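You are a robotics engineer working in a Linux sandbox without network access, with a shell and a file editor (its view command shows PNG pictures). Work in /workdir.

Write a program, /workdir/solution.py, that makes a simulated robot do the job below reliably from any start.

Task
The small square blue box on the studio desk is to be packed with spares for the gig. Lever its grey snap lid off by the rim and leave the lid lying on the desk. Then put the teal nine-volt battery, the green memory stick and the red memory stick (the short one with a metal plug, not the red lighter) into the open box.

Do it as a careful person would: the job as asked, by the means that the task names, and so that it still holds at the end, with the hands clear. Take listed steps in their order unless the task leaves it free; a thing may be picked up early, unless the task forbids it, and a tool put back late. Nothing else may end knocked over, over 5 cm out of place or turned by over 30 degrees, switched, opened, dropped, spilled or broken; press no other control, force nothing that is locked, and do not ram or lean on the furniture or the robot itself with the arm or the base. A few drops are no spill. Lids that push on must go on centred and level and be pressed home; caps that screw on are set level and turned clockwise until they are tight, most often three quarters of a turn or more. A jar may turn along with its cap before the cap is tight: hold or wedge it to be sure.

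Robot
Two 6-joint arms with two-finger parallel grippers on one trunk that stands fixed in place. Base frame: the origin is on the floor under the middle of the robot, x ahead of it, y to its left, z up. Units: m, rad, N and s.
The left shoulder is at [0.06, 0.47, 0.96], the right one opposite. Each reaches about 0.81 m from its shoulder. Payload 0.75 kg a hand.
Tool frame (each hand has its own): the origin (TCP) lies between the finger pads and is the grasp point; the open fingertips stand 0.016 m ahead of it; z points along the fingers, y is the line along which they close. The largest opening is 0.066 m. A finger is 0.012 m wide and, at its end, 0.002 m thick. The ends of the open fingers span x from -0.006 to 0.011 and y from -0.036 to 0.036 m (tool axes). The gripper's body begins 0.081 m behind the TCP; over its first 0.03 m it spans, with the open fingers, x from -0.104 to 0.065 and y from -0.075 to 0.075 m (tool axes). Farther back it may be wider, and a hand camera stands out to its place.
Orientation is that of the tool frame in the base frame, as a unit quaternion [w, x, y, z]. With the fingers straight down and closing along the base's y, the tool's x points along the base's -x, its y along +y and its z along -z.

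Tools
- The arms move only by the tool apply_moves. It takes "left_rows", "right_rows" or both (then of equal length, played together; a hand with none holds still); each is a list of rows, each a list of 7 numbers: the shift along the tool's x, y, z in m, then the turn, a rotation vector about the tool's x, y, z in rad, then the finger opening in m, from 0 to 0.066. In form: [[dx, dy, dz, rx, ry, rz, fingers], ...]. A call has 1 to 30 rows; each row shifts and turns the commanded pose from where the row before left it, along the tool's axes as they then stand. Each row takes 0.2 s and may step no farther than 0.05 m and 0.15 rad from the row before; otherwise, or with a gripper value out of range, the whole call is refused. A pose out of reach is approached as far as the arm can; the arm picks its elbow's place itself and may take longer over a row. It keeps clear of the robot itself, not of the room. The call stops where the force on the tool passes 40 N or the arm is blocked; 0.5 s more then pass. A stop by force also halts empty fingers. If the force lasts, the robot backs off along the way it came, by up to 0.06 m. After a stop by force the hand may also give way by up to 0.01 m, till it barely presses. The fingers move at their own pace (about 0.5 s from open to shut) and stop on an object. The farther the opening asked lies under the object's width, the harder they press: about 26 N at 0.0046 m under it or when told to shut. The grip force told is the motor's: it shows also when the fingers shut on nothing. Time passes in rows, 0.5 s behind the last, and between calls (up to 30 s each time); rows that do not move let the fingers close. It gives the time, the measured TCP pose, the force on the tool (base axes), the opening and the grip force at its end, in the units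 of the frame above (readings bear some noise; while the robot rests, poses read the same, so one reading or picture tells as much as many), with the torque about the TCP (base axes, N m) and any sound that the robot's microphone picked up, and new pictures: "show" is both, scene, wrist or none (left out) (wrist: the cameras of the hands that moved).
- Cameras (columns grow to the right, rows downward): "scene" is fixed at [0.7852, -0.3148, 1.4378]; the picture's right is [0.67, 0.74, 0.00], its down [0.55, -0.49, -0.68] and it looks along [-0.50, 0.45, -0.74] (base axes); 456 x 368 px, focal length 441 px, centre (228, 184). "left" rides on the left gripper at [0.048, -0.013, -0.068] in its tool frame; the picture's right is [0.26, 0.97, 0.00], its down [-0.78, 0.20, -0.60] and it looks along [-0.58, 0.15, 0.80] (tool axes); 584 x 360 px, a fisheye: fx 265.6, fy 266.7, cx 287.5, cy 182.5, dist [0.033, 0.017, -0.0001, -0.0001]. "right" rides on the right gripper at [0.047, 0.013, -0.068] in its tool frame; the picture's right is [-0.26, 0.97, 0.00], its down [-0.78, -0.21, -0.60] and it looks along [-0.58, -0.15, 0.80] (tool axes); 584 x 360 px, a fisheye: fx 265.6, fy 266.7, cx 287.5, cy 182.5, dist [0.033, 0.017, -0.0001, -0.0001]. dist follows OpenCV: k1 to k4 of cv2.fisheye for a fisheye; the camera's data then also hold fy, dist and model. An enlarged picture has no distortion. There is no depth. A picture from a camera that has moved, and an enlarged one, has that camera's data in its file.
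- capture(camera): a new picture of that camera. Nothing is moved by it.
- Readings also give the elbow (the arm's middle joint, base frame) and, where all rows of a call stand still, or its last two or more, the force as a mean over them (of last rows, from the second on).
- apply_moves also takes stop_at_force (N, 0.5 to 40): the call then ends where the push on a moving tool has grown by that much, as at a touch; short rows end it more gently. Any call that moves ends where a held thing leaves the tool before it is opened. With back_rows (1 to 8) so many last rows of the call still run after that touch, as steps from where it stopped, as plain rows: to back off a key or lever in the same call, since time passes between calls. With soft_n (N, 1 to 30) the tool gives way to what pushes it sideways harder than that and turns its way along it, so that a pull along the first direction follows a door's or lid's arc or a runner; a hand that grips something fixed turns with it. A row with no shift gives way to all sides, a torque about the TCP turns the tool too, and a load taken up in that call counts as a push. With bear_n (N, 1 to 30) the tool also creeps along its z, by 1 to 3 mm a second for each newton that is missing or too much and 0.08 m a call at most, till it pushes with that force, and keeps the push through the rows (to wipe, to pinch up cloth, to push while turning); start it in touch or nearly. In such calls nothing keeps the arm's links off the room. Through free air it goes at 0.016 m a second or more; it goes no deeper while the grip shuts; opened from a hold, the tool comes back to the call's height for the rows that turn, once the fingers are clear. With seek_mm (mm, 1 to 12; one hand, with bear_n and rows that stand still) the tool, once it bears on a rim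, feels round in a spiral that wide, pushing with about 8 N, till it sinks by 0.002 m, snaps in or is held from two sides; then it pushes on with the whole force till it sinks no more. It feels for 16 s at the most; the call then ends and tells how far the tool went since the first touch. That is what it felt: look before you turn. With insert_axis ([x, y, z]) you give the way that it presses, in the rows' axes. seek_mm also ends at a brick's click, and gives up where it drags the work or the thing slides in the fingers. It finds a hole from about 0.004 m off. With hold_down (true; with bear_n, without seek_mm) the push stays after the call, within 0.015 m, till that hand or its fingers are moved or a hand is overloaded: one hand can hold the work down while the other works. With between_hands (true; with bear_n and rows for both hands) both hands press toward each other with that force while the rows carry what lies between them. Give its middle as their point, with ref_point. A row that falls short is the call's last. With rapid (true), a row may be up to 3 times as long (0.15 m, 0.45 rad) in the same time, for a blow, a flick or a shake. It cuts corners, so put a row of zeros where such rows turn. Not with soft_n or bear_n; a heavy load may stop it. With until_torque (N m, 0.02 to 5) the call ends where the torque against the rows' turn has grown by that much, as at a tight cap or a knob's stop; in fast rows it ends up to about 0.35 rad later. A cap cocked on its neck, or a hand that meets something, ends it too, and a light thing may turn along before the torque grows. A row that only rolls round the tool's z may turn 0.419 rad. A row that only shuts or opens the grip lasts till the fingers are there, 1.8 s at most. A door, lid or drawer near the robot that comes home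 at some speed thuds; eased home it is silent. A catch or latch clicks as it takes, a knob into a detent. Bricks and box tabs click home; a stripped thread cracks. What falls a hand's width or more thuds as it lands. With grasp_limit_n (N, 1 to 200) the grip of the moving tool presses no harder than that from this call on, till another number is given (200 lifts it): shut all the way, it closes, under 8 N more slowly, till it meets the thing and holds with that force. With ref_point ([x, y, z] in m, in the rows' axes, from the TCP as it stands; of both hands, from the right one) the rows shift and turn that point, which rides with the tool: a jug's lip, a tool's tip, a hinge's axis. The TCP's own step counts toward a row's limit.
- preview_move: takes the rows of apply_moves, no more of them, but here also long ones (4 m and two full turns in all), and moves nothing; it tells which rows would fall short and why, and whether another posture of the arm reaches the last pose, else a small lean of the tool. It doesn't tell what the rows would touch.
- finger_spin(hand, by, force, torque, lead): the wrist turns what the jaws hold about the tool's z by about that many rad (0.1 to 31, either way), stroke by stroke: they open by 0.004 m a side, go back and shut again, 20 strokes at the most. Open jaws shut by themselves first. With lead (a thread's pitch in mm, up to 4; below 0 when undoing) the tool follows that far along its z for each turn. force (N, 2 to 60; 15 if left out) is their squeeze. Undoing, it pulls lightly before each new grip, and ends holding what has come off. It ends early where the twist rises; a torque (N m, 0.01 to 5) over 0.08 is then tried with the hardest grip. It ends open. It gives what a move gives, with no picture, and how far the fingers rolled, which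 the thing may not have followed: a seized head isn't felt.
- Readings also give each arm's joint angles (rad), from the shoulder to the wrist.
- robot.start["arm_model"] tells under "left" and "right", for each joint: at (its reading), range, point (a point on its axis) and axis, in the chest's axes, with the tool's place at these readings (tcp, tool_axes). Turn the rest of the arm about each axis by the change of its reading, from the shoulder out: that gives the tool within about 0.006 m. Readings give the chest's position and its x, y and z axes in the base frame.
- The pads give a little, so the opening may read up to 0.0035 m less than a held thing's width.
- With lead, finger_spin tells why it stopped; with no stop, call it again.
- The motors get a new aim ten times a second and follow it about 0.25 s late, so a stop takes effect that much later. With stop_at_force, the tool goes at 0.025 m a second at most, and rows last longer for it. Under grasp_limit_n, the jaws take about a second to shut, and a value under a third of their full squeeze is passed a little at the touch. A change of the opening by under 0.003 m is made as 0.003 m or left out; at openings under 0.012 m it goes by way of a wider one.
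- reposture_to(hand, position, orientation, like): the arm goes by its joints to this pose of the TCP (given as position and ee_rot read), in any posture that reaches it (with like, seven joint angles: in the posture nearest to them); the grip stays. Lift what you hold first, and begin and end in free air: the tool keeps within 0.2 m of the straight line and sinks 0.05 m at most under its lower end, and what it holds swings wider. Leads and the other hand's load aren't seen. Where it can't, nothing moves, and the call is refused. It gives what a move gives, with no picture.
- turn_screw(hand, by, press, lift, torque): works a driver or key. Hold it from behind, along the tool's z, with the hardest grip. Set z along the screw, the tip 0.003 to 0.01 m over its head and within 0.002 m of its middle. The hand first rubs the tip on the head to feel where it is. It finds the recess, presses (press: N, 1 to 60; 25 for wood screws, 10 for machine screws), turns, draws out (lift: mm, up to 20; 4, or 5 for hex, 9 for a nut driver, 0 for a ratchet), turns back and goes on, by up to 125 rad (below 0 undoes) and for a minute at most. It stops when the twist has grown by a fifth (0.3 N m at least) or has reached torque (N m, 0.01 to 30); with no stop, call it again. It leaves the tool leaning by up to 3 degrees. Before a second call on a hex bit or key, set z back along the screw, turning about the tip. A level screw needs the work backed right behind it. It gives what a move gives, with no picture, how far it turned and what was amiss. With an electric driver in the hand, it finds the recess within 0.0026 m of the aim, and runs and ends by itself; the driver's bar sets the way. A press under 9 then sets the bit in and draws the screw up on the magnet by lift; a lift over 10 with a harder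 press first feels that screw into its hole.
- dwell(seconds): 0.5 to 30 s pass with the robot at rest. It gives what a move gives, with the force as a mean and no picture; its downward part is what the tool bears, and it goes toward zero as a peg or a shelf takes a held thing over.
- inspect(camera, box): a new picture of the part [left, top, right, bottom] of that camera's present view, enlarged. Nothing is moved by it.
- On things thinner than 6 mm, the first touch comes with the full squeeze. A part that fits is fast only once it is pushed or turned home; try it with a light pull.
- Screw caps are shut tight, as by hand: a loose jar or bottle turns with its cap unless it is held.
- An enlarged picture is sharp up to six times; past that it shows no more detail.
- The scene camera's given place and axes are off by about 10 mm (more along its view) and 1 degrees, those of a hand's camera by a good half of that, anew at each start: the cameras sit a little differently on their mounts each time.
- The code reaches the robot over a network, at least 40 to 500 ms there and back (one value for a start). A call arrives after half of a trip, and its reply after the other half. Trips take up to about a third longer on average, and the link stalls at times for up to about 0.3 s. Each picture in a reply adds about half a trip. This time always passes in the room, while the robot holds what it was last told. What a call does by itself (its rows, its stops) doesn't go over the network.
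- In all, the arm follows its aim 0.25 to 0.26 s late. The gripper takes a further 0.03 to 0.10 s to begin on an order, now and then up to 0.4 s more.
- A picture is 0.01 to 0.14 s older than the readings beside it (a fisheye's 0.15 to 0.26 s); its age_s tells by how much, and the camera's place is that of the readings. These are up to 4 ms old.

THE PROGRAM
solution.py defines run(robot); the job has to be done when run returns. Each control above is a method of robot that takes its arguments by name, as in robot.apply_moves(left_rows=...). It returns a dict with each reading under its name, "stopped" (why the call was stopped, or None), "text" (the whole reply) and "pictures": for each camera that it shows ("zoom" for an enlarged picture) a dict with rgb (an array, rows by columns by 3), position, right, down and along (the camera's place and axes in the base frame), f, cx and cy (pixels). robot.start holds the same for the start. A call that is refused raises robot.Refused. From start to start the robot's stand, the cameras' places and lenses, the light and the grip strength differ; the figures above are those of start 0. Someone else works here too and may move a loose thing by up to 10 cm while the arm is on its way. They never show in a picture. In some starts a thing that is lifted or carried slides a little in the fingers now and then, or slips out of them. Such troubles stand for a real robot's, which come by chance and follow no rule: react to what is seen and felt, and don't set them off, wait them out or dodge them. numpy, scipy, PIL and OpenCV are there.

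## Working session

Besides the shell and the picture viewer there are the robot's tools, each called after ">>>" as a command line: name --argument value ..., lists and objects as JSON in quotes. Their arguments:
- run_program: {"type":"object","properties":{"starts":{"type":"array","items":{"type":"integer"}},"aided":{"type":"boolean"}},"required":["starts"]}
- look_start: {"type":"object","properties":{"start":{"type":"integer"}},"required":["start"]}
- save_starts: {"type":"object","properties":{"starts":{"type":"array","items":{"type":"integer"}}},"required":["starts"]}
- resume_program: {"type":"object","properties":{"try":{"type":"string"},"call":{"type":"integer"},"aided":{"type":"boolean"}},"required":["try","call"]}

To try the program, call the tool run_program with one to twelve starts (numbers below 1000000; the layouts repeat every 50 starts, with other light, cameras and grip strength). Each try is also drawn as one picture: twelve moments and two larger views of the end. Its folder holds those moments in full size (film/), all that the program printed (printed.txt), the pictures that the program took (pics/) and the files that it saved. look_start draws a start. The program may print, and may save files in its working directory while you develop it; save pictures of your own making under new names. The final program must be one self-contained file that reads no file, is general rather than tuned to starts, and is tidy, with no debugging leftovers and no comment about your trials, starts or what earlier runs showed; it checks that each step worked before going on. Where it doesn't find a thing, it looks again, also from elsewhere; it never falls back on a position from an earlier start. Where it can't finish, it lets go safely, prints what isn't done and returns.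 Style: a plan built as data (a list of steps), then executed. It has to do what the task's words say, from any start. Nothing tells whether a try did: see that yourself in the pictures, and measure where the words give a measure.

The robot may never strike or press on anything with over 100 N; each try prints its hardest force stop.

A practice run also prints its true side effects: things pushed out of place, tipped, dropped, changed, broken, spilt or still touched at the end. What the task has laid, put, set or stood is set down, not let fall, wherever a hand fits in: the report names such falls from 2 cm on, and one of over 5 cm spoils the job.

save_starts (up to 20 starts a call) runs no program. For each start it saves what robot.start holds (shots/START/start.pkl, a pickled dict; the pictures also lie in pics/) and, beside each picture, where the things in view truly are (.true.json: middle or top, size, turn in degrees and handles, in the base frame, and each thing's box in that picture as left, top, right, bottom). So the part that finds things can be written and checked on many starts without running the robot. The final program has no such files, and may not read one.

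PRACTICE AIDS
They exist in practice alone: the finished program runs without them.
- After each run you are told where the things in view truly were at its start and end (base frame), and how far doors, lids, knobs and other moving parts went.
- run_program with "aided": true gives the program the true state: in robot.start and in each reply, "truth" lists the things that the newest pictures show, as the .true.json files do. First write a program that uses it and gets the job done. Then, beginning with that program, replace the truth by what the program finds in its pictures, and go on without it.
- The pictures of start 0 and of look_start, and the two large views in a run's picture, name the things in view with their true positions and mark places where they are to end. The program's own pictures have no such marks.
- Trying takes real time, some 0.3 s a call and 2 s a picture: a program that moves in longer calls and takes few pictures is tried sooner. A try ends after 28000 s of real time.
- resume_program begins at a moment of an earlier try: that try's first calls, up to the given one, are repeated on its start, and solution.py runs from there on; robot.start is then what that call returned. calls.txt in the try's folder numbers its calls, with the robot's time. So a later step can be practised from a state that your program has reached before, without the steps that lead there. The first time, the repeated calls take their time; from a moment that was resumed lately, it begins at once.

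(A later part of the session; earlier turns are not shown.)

```bash
cd /workdir && cat src/b_robot.py | sed -n 1,430p
```

```text
# ---------------------------------------------------------------- bare places on the desk

DESK_CELL = 0.003
DESK_PATCH = grid(*[np.arange(-0.24, 0.2401, DESK_CELL)] * 2, [0.0])[:, :, 0]


def bare_desk(sights):
    """A map around the box, from (view, box pose) pairs: 1 where the desk is bare, 0.5 where unseen."""
    radius = np.linalg.norm(DESK_PATCH, axis=-1)
    ring = (radius > 0.055) & (radius < 0.085)
    bare = np.full(radius.shape, -1.0)
    for view, box in sights:
        view.hide(box.shape.solids(box.pose, 0.004))
        pixels = view.pixels_of(box.pose[:3, 3] + DESK_PATCH)
        seen = view.sample(view.clear, pixels) > 0.99
        if (seen & ring).sum() < 100:
            continue
        a, b, light = (view.sample(channel, pixels) for channel in view.hue)
        like_desk = seen
        for channel, tolerance in ((a, 0.35), (b, 0.15), (np.log(light + 8), 0.85)):
            like_desk = like_desk & (abs(channel - np.median(channel[seen & ring])) < tolerance)
        slope = np.linalg.norm(np.gradient(view.sample(view.tone, pixels), axis=(0, 1)), axis=(0, 3))
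        smooth = like_desk & (slope < 0.6)
        _, regions = cv2.connectedComponents(smooth.astype(np.uint8), connectivity=4)
        joined = smooth & np.isin(regions, regions[ring])
        bare = np.where(seen, np.maximum(bare, joined), bare)
    return np.where(radius < 0.05, 0, np.where(bare < 0, 0.5, bare))


def bare_spots(bare, radius, wanted):
    """Offsets from the box, ordered by how bare the desk is around them and how near they are to `wanted`."""
    cells = int(radius / DESK_CELL)
    disc = cv2.getStructuringElement(cv2.MORPH_ELLIPSE, (2 * cells + 1,) * 2).astype(float)
    share = cv2.filter2D(bare, -1, disc / disc.sum(), borderType=cv2.BORDER_CONSTANT)
    cost = (1 - share + 3 * np.linalg.norm(DESK_PATCH - wanted, axis=-1))[::2, ::2].ravel()
    good = share[::2, ::2].ravel() > 0.6
    return DESK_PATCH[::2, ::2].reshape(-1, 3)[good][np.argsort(cost[good])]


# ---------------------------------------------------------------- the arms

FULL_OPENING = 0.066
SPARE_REACH = 0.042  # nearer to full stretch, the joints' friction reads as a large force
SPARE_LEAD = np.array([3, 6, 0, 6, 12, 12, 12]) / 1000


def aimed(azimuth, pitch, roll=0):
    """Fingers toward the azimuth and `pitch` degrees below the horizon. At roll 0 the jaws close level."""
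    return yawed(azimuth) @ turn([0, np.radians(pitch - 90), 0]) @ np.diag([-1.0, 1, -1]) @ yawed(roll)


def tips_at(rotation, place):
    return pose(rotation, place - rotation @ TIP)


def backed_off(tool, distance):
    return shifted(tool, -distance * tool[:3, 2])


class Arm:
    """What is known of one arm. Poses are in the base frame as this arm's own camera sees it."""

    def __init__(self, name, start):
        model = start["arm_model"][name]
        self.name, self.side = name, 1 if name == "left" else -1
        self.chain = np.vstack([model["point"], model["tcp"]]) + start["chest position"]
        self.axes, self.chain_angles = np.array(model["axis"]), np.array(model["at"])
        self.shoulder, elbow, wrist, tcp = self.chain[[1, 3, 5, 7]]
        self.span = np.linalg.norm(elbow - self.shoulder) + np.linalg.norm(wrist - elbow)
        self.hand_length = np.linalg.norm(tcp - wrist)
        self.read(start)
        self.command, self.opening = self.reading, float(np.clip(self.width, 0, FULL_OPENING))
        self.mount = inverse(self.reading) @ View(start["pictures"][name]).pose
        self.level = np.eye(3)
        self.load = None

    def read(self, reply):
        w, x, y, z = reply[self.name + "_ee_rot"]
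        self.reading = pose(Rotation.from_quat([x, y, z, w]).as_matrix(), reply[self.name + "_position"])
        self.angles = np.array(reply[self.name + "_joint angles"])
        self.width, self.squeeze = reply[self.name + "_gripper_width"], reply[self.name + "_finger_force"]

    @property
    def tool(self):
        return pose(self.level @ self.reading[:3, :3], self.reading[:3, 3])

    def jacobian(self, angles):
        chain, axes = self.chain.copy(), self.axes.copy()
        for j, angle in enumerate(angles - self.chain_angles):
            rotation = turn(axes[j] * angle)
            chain[j:], axes[j:] = chain[j] + (chain[j:] - chain[j]) @ rotation.T, axes[j:] @ rotation.T
        return np.hstack([np.cross(axes, chain[-1] - chain[:-1]), axes]).T

    def command_for(self, goal):
        """The command that brings the tool to the goal, though each joint trails it by its friction and sag."""
        goal, angles = pose(self.level.T @ goal[:3, :3], goal[:3, 3]), self.angles
        lead = np.linalg.pinv(self.jacobian(angles), 0.01) @ twist(self.reading, self.command)
        for _ in range(10):
            jacobian = self.jacobian(angles)
            way = np.linalg.pinv(jacobian, 0.01) @ twist(self.reading, goal)
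            angles = angles + way / 10
        reach = np.linalg.norm(backed_off(goal, self.hand_length)[:2, 3] - self.shoulder[:2])
        onward = np.array([2.5, 21 - 25 * reach, 0, 7, 0, 0, 0]) / 1000
        back = np.array([-2.0, 19 - 100 * reach, 0, -7, 0, 0, 0]) / 1000
        lead = np.clip(lead, back - SPARE_LEAD, onward + SPARE_LEAD)
        lead = np.where((way > 0.001) & (onward > 0), np.maximum(lead, onward), lead)
        lead = np.where((way < -0.001) & (back < 0), np.minimum(lead, back), lead)
        return nudged(goal, jacobian @ lead)

    def bearing(self, place):
        return np.degrees(np.arctan2(*(place - self.shoulder)[1::-1]))

    def reaches(self, tool, spare=SPARE_REACH):
        return np.linalg.norm(backed_off(tool, self.hand_length)[:3, 3] - self.shoulder) < self.span - spare

    def steepest(self, place, azimuth):
        """The steepest pitch at which the fingertips reach the place and a little above it, or 0."""
        if abs(wrapped(azimuth - self.bearing(place))) > 100:
            return 0
        pitches = np.arange(42, 91, 2)
        fingers = np.exp(1j * np.radians(azimuth)) * np.cos(np.radians(pitches))
        fingers = np.c_[fingers.real, fingers.imag, -np.sin(np.radians(pitches))]
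        wrists = place + 0.05 * UP - (self.hand_length + TIP_Z) * fingers
        return int(pitches[np.linalg.norm(wrists - self.shoulder, axis=1) < self.span - SPARE_REACH].max(initial=0))

    def view(self, picture):
        view = View(picture)
        view.pose = self.tool @ self.mount
        view.hide([moved_solid(self.tool, solid) for solid in finger_solids(max(self.width, 0))])
        return view

    def level_by(self, upright_thing):
        """Corrects the hand's tilt from a thing that stands upright, and gives that thing's corrected pose."""
        tilt = turn(np.cross(upright_thing[:3, 2], UP))
        in_tool = inverse(self.tool) @ upright_thing
        self.level = tilt @ self.level
        return self.tool @ in_tool

    @property
    def is_borne(self):
        """Whether something keeps the tool from sinking."""
        return (self.reading - self.command)[2, 3] > 0.008

    @property
    def holds_something(self):
        return self.squeeze > 3 and self.width > 0.003

    def holds(self, width):
        return self.holds_something and abs(self.width - width) < 0.006


# ---------------------------------------------------------------- planning grips and placings

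Thing = namedtuple("Thing", "name shapes")
Grip = namedtuple("Grip", "angle pitch")
Load = namedtuple("Load", "shape in_tool width pitch taken_at")
Relay = namedtuple("Relay", "merit arm grip place rotation")

INNER_HALF, RIM, BOX_FLOOR = 0.033, 0.042, 0.004
LEAST_PACKING_PITCH = 64


def crosswise(grip):
    """Whether the jaws close on the item's ends rather than on its long sides."""
    return abs(wrapped(grip.angle, 180)) > 45


def grip_width(item, grip):
    return item.shape.size[0 if crosswise(grip) else 1]


def grip_pose(item, grip):
    """The tool's pose for the grip, with the lowest corner of the fingertips just over the item's underside."""
    rotation = aimed(heading(item.pose) + grip.angle, grip.pitch)
    height = max(item.shape.size[2] - 0.012, 0.002) + abs(rotation[2, 0]) * (TIP_FRONT - TIP[0])
    return tips_at(rotation, item.pose[:3, 3] + height * UP)


def finger_backs(opening):
    """Points on the outer edges of the fingers' ends."""
    depth = np.arange(0, 0.05, 0.002)[:, None]
    return np.vstack([[x, side * (opening / 2 + 0.0005), TIP_Z] + depth * [flare, side * FLARE_OUT, -1]
                      for side in (-1, 1) for x, flare in ((TIP_FRONT, FLARE_FRONT), (TIP_BACK, -FLARE_BACK))])


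def crowded(item, grip, obstacles):
    """Whether the open fingers would meet one of the obstacles."""
    points = carry(grip_pose(item, grip), finger_backs(grip_width(item, grip) + 0.012))
    return any(((points @ normals.T) < offsets).all(1).any() for normals, offsets in obstacles)


def best_grip(arm, item, obstacles, sides):
    """The grip that best combines steep fingers with jaws square to the item's long sides, or None."""
    def merit(grip):
        return (min(grip.pitch, 56) + 0.1 * grip.pitch - 0.6 * abs(wrapped(grip.angle, 90))
                - 10 * crosswise(grip) - 30 * crowded(item, grip, obstacles))

    options = [Grip(side + skew, arm.steepest(item.pose[:3, 3], heading(item.pose) + side + skew))
               for side in sides for skew in range(-24, 25, 6)]
    return max((grip for grip in options if grip.pitch), key=merit, default=None)


def packing_grip(arm, item, box):
    """A grip with which the arm can both take the item and lower it level into the box, or None."""
    at_box = arm.steepest(box.pose[:3, 3], arm.bearing(box.pose[:3, 3])) - 2
    options = [Grip(side, min(arm.steepest(item.pose[:3, 3], heading(item.pose) + side), at_box)) for side in (0, 180)]
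    best = max(options, key=lambda grip: grip.pitch)
    return best if best.pitch >= LEAST_PACKING_PITCH else None


def relays(arm, grip, item, packer, box, bare):
    """The ways in which the arm can move the item to a bare spot from which the packer can pack it."""
    offsets = bare_spots(bare, 0.04, [-0.075, -0.05 * packer.side, 0])
    for rank, offset in enumerate(offsets[abs(offsets @ box.pose[:3, :3]).max(1) > 0.076][:150]):
        place = box.pose[:3, 3] + offset
        for azimuth in range(-150, 151, 10):
            pitch = min(arm.steepest(place, azimuth), grip.pitch + 8)
            there = item._replace(pose=pose(yawed(azimuth - 90 * round(grip.angle / 90)), place))
            onward = pitch >= 50 and packing_grip(packer, there, box)
            if onward:
                merit = min(pitch, 64) + 0.5 * min(onward.pitch, 80) - 0.3 * rank - 0.3 * abs(wrapped(grip.angle, 90))
                yield Relay(merit, arm, grip._replace(pitch=min(grip.pitch, pitch)), place, aimed(azimuth, pitch))


def resting(load, rotation, place):
    """The tool's pose that has the load's middle over the place, and its lowest corner at that height."""
    held = pose(rotation) @ load.in_tool
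    return pose(rotation, place - np.r_[carry(held, load.shape.middle)[:2], carry(held, load.shape.corners)[:, 2].min()])


def near_walls(box, eye):
    """Those walls of the open box that stand between the eye and its inside."""
    sides = [box @ pose(yawed(yaw)) for yaw in range(0, 360, 90)]
    wall = cuboid([INNER_HALF - 0.001, -0.06, -0.01], [0.06, 0.06, RIM])
    return [moved_solid(side, wall) for side in sides if carry(inverse(side), eye)[0] > INNER_HALF]


def packing_pose(arm, load, box, bed):
    """The tool's pose in the box's frame that sets the load on the bed with the most room to the walls."""
    fingers, options = finger_backs(load.width + 0.005), []
    for azimuth in range(-180, 180, 10):
        swing = abs(wrapped(heading(box) + azimuth - arm.bearing(box[:3, 3])))
        for gap, slant in product(np.arange(0.002, 0.015, 0.003), (0, 4, 8)) if swing < 95 else ():
            tool = resting(load, aimed(azimuth, load.pitch - slant), (bed + gap) * UP)
            body, tips = carry(tool @ load.in_tool, load.shape.corners), carry(tool, fingers)
            points = np.vstack([body + 0.003, body - 0.003, tips[tips[:, 2] < RIM + 0.002]])[:, :2]
            room = INNER_HALF - np.ptp(points, axis=0).max() / 2
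            tool = shifted(tool, -np.r_[points.max(0) + points.min(0), 0] / 2)
            if arm.reaches(shifted(box @ tool, 0.05 * UP), SPARE_REACH - 0.004):
                options.append((min(room, 0.006) - 0.25 * gap - 4e-4 * slant - 1e-5 * swing, tool))
    if not options:
        raise Setback("the box is out of reach")
    return max(options, key=lambda option: option[0])[1]


# ---------------------------------------------------------------- planning the levering

# Ways of the left and the right lower fingertip, as (out from the box's middle, over the desk) in mm.
TO_THE_RIMS = np.array([[(85, 110), (75, 120)], [(65, 65), (60, 82)], [(48, 41), (45, 60)],
                        [(38.5, 32), (39.5, 47.5)]]) / 1000
WEDGE_OPENING, LEAST_BITE, PINCHED_RIM = 0.045, 0.012, 0.018
CARRIED_RIM = 0.1  # the height at which the hanging lid's lowest corner clears the box
HARDEST_BEARING = 0.04  # how far the two commands together may lie inside the box


def squared(box):
    """The box's pose, turned by quarter turns to lie as nearly along the base's axes as it can."""
    return pose(yawed(wrapped(heading(box), 90)), box[:3, 3])


class Lever:
    """A hand that comes at the box from its own side, one finger over the other, swung by `swing` toward the robot."""

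    def __init__(self, arm, box, opening, pitch, swing=0):
        self.arm, self.box, self.opening, self.pitch = arm, box, opening, pitch
        self.rotation = aimed(-arm.side * (90 - swing), pitch, -90 * arm.side)

    @property
    def frame(self):
        return squared(self.box.pose)

    @property
    def axes(self):
        """Along the rim, out from the box and up."""
        return self.frame[:3, :3] * [1, self.arm.side, 1]

    def at(self, out, height, opening=None):
        """The tool's pose that has the lower fingertip so far out from the box's middle and so high."""
        to_upper = self.rotation[:, 1] * np.sign(self.rotation[2, 1]) * (opening or self.opening) / 2
        return self.frame @ tips_at(self.rotation, [0, out * self.arm.side, height] + to_upper)

    @property
    def tip(self):
        return (self.arm.tool - self.at(0, 0))[:3, 3] @ self.axes

    @property
    def lead(self):
        return (self.arm.command - self.arm.reading)[:3, 3] @ self.axes

    def reaches(self, spare):
        return self.arm.reaches(self.at(0.03, 0.05), spare)

    def advanced(self, inward, lift):
        """The command moved on. A push also deflects the arm along the rim, which is made up for."""
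        along = -0.5 * inward - np.clip(0.3 * self.tip[0], -0.001, 0.001)
        return shifted(self.arm.command, self.axes @ [along, -inward, lift])


def levers(left, right, box):
    """The wedge that goes under the near rim, and the pusher that bears on the far one as squarely as it can."""
    wedge = Lever(left, box, WEDGE_OPENING, 32)
    pushers = [Lever(right, box, 0.018, 40, swing) for swing in range(0, 56, 5)]
    pushers = [p for p in pushers[:8] if p.reaches(0.075)] + [p for p in pushers[7:] if p.reaches(0.03)]
    if not pushers or not wedge.reaches(0.02):
        raise Setback("the box is out of reach")
    return wedge, pushers[0]


def overhang(wedge, pusher):
    """How far the lid stands out over the wedge's tip."""
    return LID.size[1] - 0.001 - wedge.tip[1] - pusher.tip[1]


# ---------------------------------------------------------------- the job

class Setback(Exception):
    """A step did not work out; it may be tried again."""


BOX = Thing("box", (SHUT_BOX, OPEN_BOX))
BOX_LID = Thing("lid", (LID,))
NINE_VOLT = Thing("battery", (BATTERY, BATTERY_ON_EDGE))
GREEN = Thing("green memory stick", (GREEN_STICK,))
RED = Thing("red memory stick", (RED_STICK,))

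USUAL_DESK_HEIGHT = 0.75
NEAR, IN_HAND = Spread(0.007, 0.007, 0.04, 0.08), Spread(0.003, 0.003, 0.12, 0.04)
IN_BOX = Spread(0.008, 0.006, 0.15, 0.3)


class Job:
    def __init__(self, robot):
        self.robot = robot
        self.left, self.right = self.arms = Arm("left", robot.start), Arm("right", robot.start)
        self.known, self.ruled_out = {}, set()
        self.desk = USUAL_DESK_HEIGHT
        self.bed = BOX_FLOOR
        self.searches, self.failed_grips = Counter(), Counter()
        self.to_pack, self.handled = [NINE_VOLT, GREEN, RED], set()

    # ---- moving

    def drive(self, commands, openings=None, step=0.04, rest=0, pictures=False):
        """Moves the hands in straight lines to the commanded poses; gives the robot's last reply."""
        for arm, opening in (openings or {}).items():
            arm.opening = opening
        for _ in range(8):
            turns = {arm: Rotation.from_matrix(arm.command[:3, :3].T @ goal[:3, :3]).as_rotvec()
                     for arm, goal in commands.items()}
            count = int(max(max(apart(arm.command, goal) / step, np.linalg.norm(turns[arm]) / 0.12)
                            for arm, goal in commands.items())) + 1
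            now, rows = min(count, 30 - rest), {}
            for arm, goal in commands.items():
                shift, own = (goal[:3, 3] - arm.command[:3, 3]) / count, []
                for _ in range(now):
                    own.append([*(shift @ arm.command[:3, :3]), *(turns[arm] / count), arm.opening])
                    arm.command = pose(arm.command[:3, :3] @ turn(turns[arm] / count), arm.command[:3, 3] + shift)
                rows[arm.name + "_rows"] = np.array(own + [[0] * 6 + [arm.opening]] * rest).tolist()
            reply = self.robot.apply_moves(**rows, show="wrist" if pictures and now == count else "none")
            for arm in self.arms:
                arm.read(reply)
            stop = reply["stopped"] or next((key for key in reply if "out of reach" in key), None)
            if stop:
                for arm in self.arms if reply["stopped"] else commands:
                    arm.command = arm.reading
                if "left the tool" not in stop or any(arm.load for arm in commands):
                    raise Setback(stop)
            elif now == count:
                return reply
        raise Setback("the way is too long")

    def go(self, goals, openings=None, step=0.04, within=None, pictures=False):
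        """Brings the tools to the goals, correcting from the readings till they are `within` that distance."""
        sinking = [arm for arm, goal in goals.items() if (arm.tool - goal)[2, 3] > max(0.012, 0.45 * apart(arm.tool, goal))]
        for _ in range(3 if within else 1):
            reply = self.drive({arm: arm.command_for(goal) for arm, goal in goals.items()}, openings, step,
                               rest=1, pictures=pictures and not within)
            if not within or all(apart(arm.tool, goal) < within or arm.is_borne for arm, goal in goals.items()):
                break
        if pictures and not within:
            # A free descent shows how far the command truly is from where it was reckoned to be.
            for arm in sinking:
                arm.command = shifted(arm.command, np.clip((arm.tool - goals[arm])[:3, 3], -0.004, 0.004))
        return self.look(*goals, reply=reply) if pictures else None

    def set_jaws(self, arm, opening):
        self.drive({arm: arm.command}, {arm: opening}, rest=2)

    def rise(self, arm, height=0.11, step=0.025):
        """Lifts the tool straight up till it is at least that high over the desk."""
        for _ in range(3):
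            missing = self.desk + height - arm.tool[2, 3]
            if missing < 0.007:
                break
            goal = shifted(arm.tool, missing * UP)
            while not arm.reaches(goal, 0.02):
                goal = shifted(goal, 0.003 * unit(arm.shoulder - goal[:3, 3]))
            self.go({arm: goal}, step=step)

    def touch_down(self, arm, goal):
        """Lowers the tool to the goal, and on till what it holds comes to rest."""
        for deeper in (0, 0.006, 0.012, 0.018):
            aim = shifted(goal, -deeper * UP)
            self.go({arm: aim}, step=0.006)
            if (arm.tool - aim)[2, 3] > 0.0025:
                break

    def park(self, *arms):
        for arm in arms or self.arms:
            home = pose(aimed(0, 90), [0.3, 0.3 * arm.side, self.desk + 0.24])
            if apart(arm.tool, home) > 0.05:
                self.rise(arm, 0.13)
                arm.level = np.eye(3)
                self.go({arm: home})

    def take_turn(self, arm):
        """Gets the other arm out of the way, and this one high enough to travel."""
        self.park(self.left if arm is self.right else self.right)
```

```bash
cd /workdir && cat src/b_robot.py | sed -n 430,860p
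```

```text
        self.park(self.left if arm is self.right else self.right)
        self.rise(arm, 0.12)

    # ---- looking

    def look(self, *arms, reply=None):
        pictures = (reply or {}).get("pictures") or {}
        return {arm: arm.view(pictures.get(arm.name) or self.robot.capture(camera=arm.name)["pictures"][arm.name])
                for arm in arms}

    def scene(self):
        return View(self.robot.capture(camera="scene")["pictures"]["scene"])

    def spot(self, view, thing, expected=None):
        """The thing in this view, near where it is expected or else anywhere on the desk; or None."""
        floor, doubt = (self.desk, 0.018) if thing is BOX else (self.desk + 0.02, 0.045)
        doubt = doubt if view.fisheye is not None else max(doubt, 0.035)
        stands = lambda seen: abs(seen.pose[2, 3] - floor) < doubt and lean(seen.pose) < 20
        near = expected and best_sighting(view, expected.shape, [expected.pose] * 3, NEAR)
        options = [near] if plausible(near) and stands(near) else []
        if not options or (worth(near) < 0.55 and near.edges < 0.85):
            for shape in (shape for shape in thing.shapes if shape not in self.ruled_out):
                spread = Spread(shape.size[1] / 5, 0.55 * doubt, 0.04, 0.5 if shape.size[0] == shape.size[1] else 2.0)
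                seen = best_sighting(view, shape, likely_places(view, shape, floor), spread)
                if convincing(seen) and stands(seen):
                    options.append(seen)
        return max(options, key=worth, default=None)

    def note(self, arm, view, thing, expected=None):
        """Looks for the thing in a hand's view and remembers it where it is seen."""
        seen = self.spot(view, thing, expected or self.known.get(thing))
        if seen is None:
            return None
        if thing is BOX:
            place = arm.level_by(seen.pose)
            view.pose, self.desk = arm.tool @ arm.mount, self.desk + 0.3 * (place[2, 3] - self.desk)
        else:
            place = pose(seen.pose[:3, :3], carry(seen.pose, seen.shape.middle) - seen.shape.middle)
        self.known[thing] = seen._replace(pose=upright(place))
        return self.known[thing]

    def follow(self, arm, view, thing, before, tolerance):
        """The thing as the hand sees it now, provided that it is still about where it was before."""
        seen = self.note(arm, view, thing, before)
        if seen is None:
            self.known.pop(thing, None)
            raise Setback(f"the {thing.name} is not where it was")
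        shift, sight = (seen.pose - before.pose)[:3, 3], unit((seen.pose - view.pose)[:3, 3])
        if np.linalg.norm(shift - 0.5 * (shift @ sight) * sight) > tolerance or seen.shape is not before.shape:
            raise Setback(f"the {thing.name} has moved")
        return seen

    def look_at(self, arm, x, y):
        """Takes the hand to where its camera has this place on the desk in view, and gives that view."""
        for pitch in range(80, 39, -5):
            tool = tips_at(aimed(0, pitch), [x, y, self.desk] - 0.2 * aimed(0, pitch - 10)[:, 2])
            if arm.reaches(tool, 0.055):
                break
        self.take_turn(arm)
        return self.go({arm: tool}, {arm: 0.06}, pictures=True)[arm]

    def find(self, thing):
        """Where the thing is, as last seen or by looking from one place after another."""
        if thing in self.known:
            return self.known[thing]
        hint = self.spot(self.scene(), thing) or self.known.get(BOX)
        x, y = hint.pose[:2, 3] if hint else (0.45, 0.0)
        places = [(x, y), (x - 0.04, -y), *product((0.44, 0.36, 0.52), (-0.13, 0.13))]
        self.searches[thing] += 1
        for x, y in np.roll(places, -(self.searches[thing] // 3), axis=0):
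            arm = self.left if y > 0.02 else self.right
            view = self.look_at(arm, x, y)
            if self.note(arm, view, thing):
                for other in set(self.to_pack) - set(self.known):
                    seen = self.note(arm, view, other)
                    if seen and seen.shown < 0.85:
                        del self.known[other]
                return self.known[thing]
        raise Setback(f"the {thing.name} is nowhere in sight")

    def survey(self):
        """Looks at the box from above and from the scene camera; gives the box and the map of bare desk."""
        x, y = self.find(BOX).pose[:2, 3]
        view = self.look_at(self.left, x, y + 0.03)
        box = self.note(self.left, view, BOX)
        if box is None:
            del self.known[BOX]
            raise Setback("the box is not where it was")
        scene = self.scene()
        from_afar = self.spot(scene, BOX, box)
        return box, bare_desk([(view, box)] + ([(scene, from_afar)] if from_afar else []))

    # ---- steps: getting ready

    def calibrate(self):
        """Finds where each hand's camera sits, from the fingertips' outlines at several openings."""
        shots = {arm: [] for arm in self.arms}
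        for opening, shift in ((0.06, 0.0), (0.045, -0.02), (0.025, -0.02)):
            reply = self.drive({arm: shifted(arm.command, [shift, 0, 0.005]) for arm in self.arms},
                               dict.fromkeys(self.arms, opening), rest=3, pictures=True)
            for arm in self.arms:
                shots[arm].append((View(reply["pictures"][arm.name]), arm.width))
        for arm in self.arms:
            mount, share = fit_mount(shots[arm], inverse(arm.reading) @ shots[arm][-1][0].pose)
            if share < 0.55:
                raise Setback(f"the {arm.name} camera does not show its fingertips clearly")
            arm.mount = mount

    # ---- steps: the lid

    def open_box(self):
        box, bare = self.survey()
        if box.shape is SHUT_BOX:
            wedge, pusher = levers(self.left, self.right, box)
            self.close_in(wedge, pusher)
            self.spring_snap(wedge, pusher)
            bite = self.slide_lid(wedge, pusher)
            self.lever_up(wedge)
            self.lay_lid(wedge, bite, bare)
            if self.survey()[0].shape is SHUT_BOX:
                raise Setback("the lid is still on the box")
        self.ruled_out.add(SHUT_BOX)

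    def close_in(self, *both):
        """Brings a left fingertip under the near rim and the right ones onto the far rim, looking on the way."""
        for k, places in enumerate(TO_THE_RIMS):
            views = self.go({lever.arm: lever.at(*place) for lever, place in zip(both, places)},
                            {lever.arm: lever.opening for lever in both}, step=0.012 if k else 0.04, pictures=True)
            for lever in both:
                lever.box = self.follow(lever.arm, views[lever.arm], BOX, lever.box, 0.018 if k else 0.05)

    def spring_snap(self, wedge, pusher):
        """Bears on the far rim, against the finger braced under the near one, and lifts till the snap lets go.

        Both fingertips are kept just over the height at which they began, so that the box neither is held
        down nor tips.
        """
        heights = np.array([wedge.tip[2], pusher.tip[2]]) + 0.0015
        while -wedge.lead[1] - pusher.lead[1] < HARDEST_BEARING:
            wedge_low, pusher_low = heights - [wedge.tip[2], pusher.tip[2]]
            slack = np.clip(0.010 - wedge.lead[2], 0, 0.007) * (wedge_low > 0)
            wedge_lift = 0.001 + slack + np.clip(0.6 * wedge_low, -0.002, 0.002)
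            pusher_lift = np.clip(0.001 + 2 * pusher_low, -0.005, 0.005)
            reply = self.drive({self.left: wedge.advanced(0.0012, wedge_lift),
                                self.right: pusher.advanced(0.0012, pusher_lift)},
                               {arm: arm.width for arm in self.arms}, rest=1)
            if "pop" in (reply.get("heard") or "") or overhang(wedge, pusher) > LEAST_BITE:
                return
        raise Setback("the lid's snap did not let go")

    def slide_lid(self, wedge, pusher):
        """Pushes the sprung lid on till it stands out far enough over the left fingertip; gives how far.

        While the lid still sits on its lip, the left jaws narrow, so that the lower finger raises the rim.
        """
        for _ in range(8):
            bite = overhang(wedge, pusher)
            if bite > LEAST_BITE:
                return bite
            if bite < 0.006 and wedge.opening > 0.03:
                wedge.opening -= 0.006
            self.drive({self.left: wedge.advanced(0, 0), self.right: pusher.advanced(0.002, 0)},
                       {self.left: wedge.opening}, rest=1)
        raise Setback("the lid did not come off its lip")

    def lever_up(self, wedge):
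        """Pinches the freed rim and lifts it, so that the lid swings up about its far edge and comes away."""
        left, right = self.arms
        self.go({right: shifted(right.tool, 0.02 * UP)}, step=0.02)
        self.go({right: backed_off(shifted(right.tool, 0.04 * UP), 0.05)})
        self.set_jaws(left, min(wedge.opening, 0.034))
        self.set_jaws(left, 0.0)
        left.load = Load(LID, None, PINCHED_RIM, wedge.pitch, left.tool)
        self.go({left: shifted(left.tool, (wedge.at(0, CARRIED_RIM, left.width) - left.tool)[2, 3] * UP)},
                step=0.008, within=0.006)
        self.check_load(left, BOX_LID)

    def lay_lid(self, wedge, bite, bare):
        """Sets the lid's low edge on a bare spot, lowers the rim on the finger under it and draws that out."""
        left, (along, back, _) = self.left, wedge.axes.T
        spot = next((s for s in bare_spots(bare, 0.05, 0.11 * back) if max(s @ back, abs(s @ along)) > 0.09), None)
        if spot is None:
            raise Setback("there is no room for the lid")
        out = LID.size[1] / 2 - bite
        edge_drop = (LID.size[1] - bite) * np.sin(np.radians(wedge.pitch + 3))
        down = shifted(wedge.at(out, 0, left.width), spot)
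        self.go({left: shifted(down, (left.tool - down)[2, 3] * UP)}, step=0.02)
        self.check_load(left, BOX_LID)
        self.go({left: shifted(down, edge_drop * UP)}, step=0.012)
        left.load = None
        self.set_jaws(left, 0.03)
        lowered = shifted(wedge.at(out + 0.006, 0.003, WEDGE_OPENING), spot)
        self.go({left: lowered}, {left: WEDGE_OPENING}, step=0.006)
        self.go({left: shifted(lowered, 0.05 * back)}, step=0.01)
        self.go({left: shifted(lowered, 0.07 * back + 0.025 * UP)}, step=0.015)
        self.known[BOX_LID] = Sighting(LID, shifted(wedge.frame, spot), 1, 1, 1)
        self.known[BOX] = wedge.box._replace(shape=OPEN_BOX)

    def check_lid(self):
        x, y = self.find(BOX).pose[:2, 3]
        view = self.look_at(self.left, x, y + 0.05)
        box, lid = self.follow(self.left, view, BOX, self.known[BOX], 0.04), self.note(self.left, view, BOX_LID)
        if not (lid and lid.edges > 0.65 and 0.065 < apart(lid.pose, box.pose) < 0.21
                and abs((lid.pose - box.pose)[2, 3]) < 0.025):
            self.known.pop(BOX_LID, None)
            raise Setback("the lid is not seen lying flat on the desk")

    # ---- steps: the spares

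    def pack(self, thing):
        inside = thing in self.handled and thing not in self.known and self.look_into_box(self.left, thing)
        if not inside:
            if self.packer(thing) is None:
                self.pass_over(thing)
            arm, grip = self.packer(thing) or (None, None)
            if arm is None:
                raise Setback(f"no hand reaches both the {thing.name} and the box")
            self.pick(arm, thing, grip)
            self.lower_into_box(arm, thing)
            inside = self.look_into_box(arm, thing)
        if not inside:
            raise Setback(f"the {thing.name} is not seen in the box")
        self.bed += thing.shapes[0].size[2]
        self.to_pack.remove(thing)

    def obstacles(self):
        return [solid for thing in (BOX, BOX_LID) if thing in self.known
                for solid in self.known[thing].shape.solids(self.known[thing].pose)]

    def needs_other_grip(self, thing):
        """Where the fingers have twice failed to get at its sides, the thing is next taken by its ends."""
        return self.failed_grips[thing] % 3 == 2

    def packer(self, thing):
        """The arm and grip with which the thing can go straight into the box, or None."""
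        box, item = self.find(BOX), self.find(thing)
        options = [(arm, packing_grip(arm, item, box)) for arm in self.arms if not self.needs_other_grip(thing)]
        options = [(arm, grip) for arm, grip in options if grip and not crowded(item, grip, self.obstacles())]
        return max(options, key=lambda option: option[1].pitch, default=None)

    def pick(self, arm, thing, grip):
        """Closes in on the thing, looking on the way, and lifts it. After a failed grip: narrower and deeper."""
        item, failed = self.known[thing], self.failed_grips[thing]
        width, azimuth = grip_width(item, grip), heading(item.pose) + grip.angle
        opening = min(width + (0.012 if failed else 0.022), FULL_OPENING)
        self.take_turn(arm)
        for distance, tolerance in ((0.11, 0.035), (0.06, 0.02), (0.028, 0.012), (0.012, 0.008), (0, 0.008)):
            self.failed_grips[thing] = failed + (distance < 0.02)
            goal = backed_off(grip_pose(item, grip), distance - 0.002 * min(failed, 2))
            view = self.go({arm: goal}, {arm: opening}, step=0.04 if distance > 0.1 else 0.012,
                           within=None if distance else 0.003, pictures=True)[arm]
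            item = self.follow(arm, view, thing, item, tolerance)
            half_turns = round(wrapped(azimuth - heading(item.pose) - grip.angle) / 180)
            grip = grip._replace(angle=grip.angle + 180 * half_turns)
            if arm.is_borne and (arm.tool - goal)[2, 3] > 0.014:
                raise Setback(f"the fingers do not get at the {thing.name}")
        if arm.is_borne:
            self.go({arm: shifted(arm.tool, 0.001 * UP)})
        in_tool = inverse(arm.tool) @ item.pose @ pose(yawed(wrapped(grip.angle, 90)))
        in_tool = shifted(in_tool, [0, -carry(in_tool, item.shape.middle)[1], 0])
        arm.load = Load(item.shape, in_tool, width, grip.pitch, arm.tool)
        self.handled.add(thing)
        del self.known[thing]
        self.set_jaws(arm, 0.0)
        if not arm.holds(width):
            raise Setback(f"the fingers missed the {thing.name}")
        del self.failed_grips[thing]
        self.rise(arm, max(0.082, arm.tool[2, 3] - self.desk + 0.025), step=0.015)
        self.check_load(arm, thing)

    def check_load(self, arm, thing, view=None):
        """Makes sure that the thing is still held, sees how it lies in the fingers and masks it in the view."""
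        if not arm.holds(arm.load.width):
            raise Setback(f"the {thing.name} slipped out of the fingers")
        if view:
            seen = best_sighting(view, arm.load.shape, [arm.tool @ arm.load.in_tool] * 3, IN_HAND)
            if plausible(seen):
                arm.load = arm.load._replace(in_tool=inverse(arm.tool) @ seen.pose)
            view.hide(arm.load.shape.solids(arm.tool @ arm.load.in_tool, 0.002))

    def let_go(self, arm):
        self.set_jaws(arm, min(arm.load.width + 0.007, FULL_OPENING))
        left_at = Sighting(arm.load.shape, arm.tool @ arm.load.in_tool, 1, 1, 1)
        arm.load = None
        self.rise(arm, 0.09)
        return left_at

    def pass_over(self, thing):
        """One hand moves the thing to a bare spot from which a hand can pack it."""
        box, bare = self.survey()
        item, sides = self.find(thing), (90, 270) if self.needs_other_grip(thing) else (0, 90, 180, 270)
        grips = {arm: best_grip(arm, item, self.obstacles(), sides) for arm in self.arms}
        options = [option for arm, packer in product(self.arms, self.arms) if grips[arm]
                   for option in relays(arm, grips[arm], item, packer, box, bare)]
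        if not options:
            del self.known[thing]
            self.failed_grips[thing] += self.needs_other_grip(thing)
            raise Setback(f"the {thing.name} cannot be brought within reach")
        _, arm, grip, place, rotation = max(options, key=lambda option: option.merit)
        self.pick(arm, thing, grip)
        view = self.go({arm: resting(arm.load, rotation, np.r_[place[:2], self.desk + 0.06])},
                       step=0.025, pictures=True)[arm]
        self.check_load(arm, thing, view)
        goal = resting(arm.load, rotation, np.r_[place[:2], self.desk])
        self.go({arm: shifted(goal, 0.015 * UP)}, step=0.012)
        self.touch_down(arm, goal)
        self.check_load(arm, thing)
        left_at = self.let_go(arm)
        self.known[thing] = left_at._replace(pose=upright(left_at.pose))

    def lower_into_box(self, arm, thing):
        box, depth = self.known[BOX], RIM - self.bed
        for distance, tolerance in ((0.035, 0.04), (0, 0.012)):
            goal = box.pose @ packing_pose(arm, arm.load, box.pose, self.bed)
            view = self.go({arm: backed_off(shifted(goal, (depth + 0.012) * UP), distance)},
                           step=0.025 if distance else 0.012, pictures=True)[arm]
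            self.check_load(arm, thing, view)
            box = self.follow(arm, view, BOX, box, tolerance)
        goal = box.pose @ packing_pose(arm, arm.load, box.pose, self.bed)
        self.go({arm: shifted(goal, (depth + 0.002) * UP)}, step=0.008, within=0.0025)
        self.go({arm: goal}, step=0.008, within=0.003)
        self.check_load(arm, thing)
        self.let_go(arm)

    def look_into_box(self, arm, thing):
        """The thing as a hand sees it inside the box, below the rim; or None."""
        place = self.find(BOX).pose[:3, 3]
        azimuth = arm.bearing(place)
        tool = tips_at(aimed(azimuth, max(arm.steepest(place + 0.04 * UP, azimuth), 50)), place + 0.085 * UP)
        self.take_turn(arm)
        view = self.go({arm: shifted(tool, yawed(azimuth) @ [-0.015, 0, 0])}, {arm: 0.062}, pictures=True)[arm]
        box = self.follow(arm, view, BOX, self.known[BOX], 0.04).pose
        view.hide(near_walls(box, view.pose[:3, 3]))
        guesses = [box @ pose(yawed(yaw), self.bed * UP) for yaw in range(0, 360, 45)]
        seen = max((best_sighting(view, shape, guesses, IN_BOX) for shape in thing.shapes), key=worth)
        middle = carry(inverse(box) @ seen.pose, seen.shape.middle)
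        return seen if plausible(seen) and abs(middle[:2]).max() < INNER_HALF and -0.01 < middle[2] < RIM + 0.005 else None

    # ---- after a setback

    def recover(self):
        """Puts back what is still held and draws the hands out from wherever they are."""
        for arm in self.arms:
            if arm.load:
                self.drive({arm: arm.reading}, rest=3)
                if arm.holds_something and apart(arm.tool, arm.load.taken_at) > 0.012:
                    self.rise(arm, 0.085)
                    self.go({arm: shifted(arm.load.taken_at, 0.04 * UP)}, step=0.025)
                    self.go({arm: arm.load.taken_at}, step=0.008)
                if arm.holds_something:
                    self.set_jaws(arm, min(arm.width + 0.01, FULL_OPENING))
                arm.load = None
        sideways = [arm for arm in self.arms if arm.tool[2, 3] < self.desk + 0.1 and abs(arm.tool[2, 1]) > 0.5]
        if sideways:
            self.drive({arm: arm.reading for arm in sideways}, {arm: max(arm.opening, 0.04) for arm in sideways}, rest=2)
            self.go({arm: shifted(arm.tool, 0.045 * arm.tool[:3, 2] * [-1, -1, -0.3]) for arm in sideways}, step=0.015)
        for arm in self.arms:
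            self.rise(arm, 0.13)


# A vital step is one without which the later ones cannot be done.
Step = namedtuple("Step", "what action things tries vital")
PLAN = [
    Step("find where the hand cameras sit", Job.calibrate, (), tries=4, vital=True),
    Step("lever the lid off", Job.open_box, (), tries=8, vital=True),
    Step("leave the lid lying on the desk", Job.check_lid, (), tries=2, vital=False),
    Step("put the battery into the box", Job.pack, (NINE_VOLT,), tries=9, vital=False),
    Step("put the green memory stick into the box", Job.pack, (GREEN,), tries=9, vital=False),
    Step("put the red memory stick into the box", Job.pack, (RED,), tries=9, vital=False),
    Step("take the hands clear", Job.park, (), tries=3, vital=False),
]


def attempt(job, what, action, things=()):
    try:
        action(job, *things)
        return True
    except (Setback, job.robot.Refused) as setback:
        print(f"{what}: {setback}")
        return False


def carry_out(job, step):
    for _ in range(step.tries):
        if attempt(job, step.what, step.action, step.things):
            return True
        any(attempt(job, "draw back", Job.recover) for _ in range(3))
    return False


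def run(robot):
    job, not_done = Job(robot), []
    for k, step in enumerate(PLAN):
        if not carry_out(job, step):
            not_done += PLAN[k:-1] if step.vital else [step]
            if step.vital:
                carry_out(job, PLAN[-1])
                break
    print("Not done: " + "; ".join(step.what for step in not_done) if not_done else "Done.")
```

```bash
cd /workdir && cat dev/pop.sh; cat dev/tr.sh; cat build.sh; ls runs 2>/dev/null | tail -5; ls -d */ | head -30; dev/tr.sh 069_start26 0 40 200 | grep -v -e wide -e near | head -60
```

```text
#!/bin/bash
cd /workdir; ./build.sh >/dev/null; echo "_RUN='$1'; _CALL=$2" >> solution.py; cat dev/from_pop.py >> solution.py
#!/bin/bash
# tr.sh RUN from to width : compact trace
f=$(ls -d /workdir/runs/$1*|head -1)/trace.txt
awk -v a=${2:-0} -v b=${3:-9999} '{n=substr($1,2)+0} n>=a&&n<=b' $f | sed -e 's/  */ /g' -e 's/\[ /[/g' -e 's/ \]/]/g' -e 's/, /,/g' | awk '{ if ($2=="err") {$1=""; printf "%s", $0} else if ($2=="TRUE") {$1="";$2=""; printf "\n  T%s", $0} else printf "\n%s",$0 } END{print ""}' | sed -E 's/^\[[0-9]+\] v([0-9]+_[0-9]+)_/ v\1 /' | cut -c1-${4:-200}
#!/bin/bash
cd /workdir; cat src/a_vision.py src/b_robot.py > solution.py; [ "$1" = clean ] || cat dev/hook.py >> solution.py
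[ "$1" = lid ] && echo 'PLAN=PLAN[:3]+PLAN[-1:]' >> solution.py
python3 -m py_compile solution.py && wc -l solution.py
066_start28
067_start28
068_start28
069_start26
070_start20
__pycache__/
dev/
pics/
runs/
shots/
src/
start0/
viz/

[0] tips [0.1 34.8 42.2] [-0.1 33.9 56.9]
[0] == slide_lid 
  T  box [392,79,775] y-88 t6 | battery [430,-140,792] y-90 t0 | stick [376,-80,787] y-90 t0 | stick [466,-70,787] y-90 t0 | lid [393,83,808] y-88 t5
[1] l 393,119,814 lag 4,11,-2 w40.2 f4 F17 r 393,43,823 lag 8,-13,-9 w18.8 f3 F22
  T  box [393,79,776] y-88 t6 | lid [394,84,809] y-88 t5
[2] l 394,121,813 lag 5,13,-3 w34.9 f5 F20 r 394,44,824 lag 11,-14,-7 w18.9 f3 F23
  T  box [394,79,771] y-88 t0 | lid [395,84,810] y-89 t4
[3] l 395,121,812 lag 7,14,-4 w30.2 f18 F13 r 395,44,824 lag 14,-16,-8 w19.5 f4 F25
  T  lid [396,84,810] y-88 t4
[4] l 396,122,812 lag 9,14,-4 w30.1 f18 F15 r 396,44,824 lag 16,-18,-8 w19.6 f5 F30
  T  lid [396,85,810] y-88 t4
[5] l 396,122,812 lag 10,15,-4 w30.1 f18 F15 r 396,45,824 lag 19,-19,-8 w19.7 f7 F26
  T  lid [395,85,809] y-88 t4
[6] l 396,123,812 lag 11,15,-5 w30.0 f18 F16 r 396,45,823 lag 21,-20,-8 w20.2 f7 F22
  T  lid [395,86,809] y-88 t4
[7] l 395,123,811 lag 11,16,-5 w30.0 f18 F17 r 395,46,823 lag 22,-21,-9 w20.3 f8 F24
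  T  lid [394,87,808] y-88 t4
[8] l 394,124,810 lag 11,17,-6 w30.0 f18 F17 r 394,47,822 lag 24,-22,-9 w20.4 f8 F25
[8] == recover
  T  box [393,78,771] y-87 t0 | lid [391,93,805] y-90 t3
[9] l 393,125,812 lag -1,1,2 w40.0 f0 F6 r 394,48,823 lag -0,1,1 w40.3 f0 F12
  T  lid [391,95,803] y-91 t0
[10] l 392,165,815 lag -2,1,-9 w40.0 f0 F15 r 397,13,830 lag -0,-0,-15 w40.3 f0 F23 err 1,2,-4 1,-1,-2
[11] l 395,166,876 lag -2,4,-11 w40.0 f0 F10 err 3,2,-0
[12] r 397,13,879 lag -1,-4,-17 w40.3 f0 F12 err 0,-0,2
[12] cpu 0.16356201999999997
```

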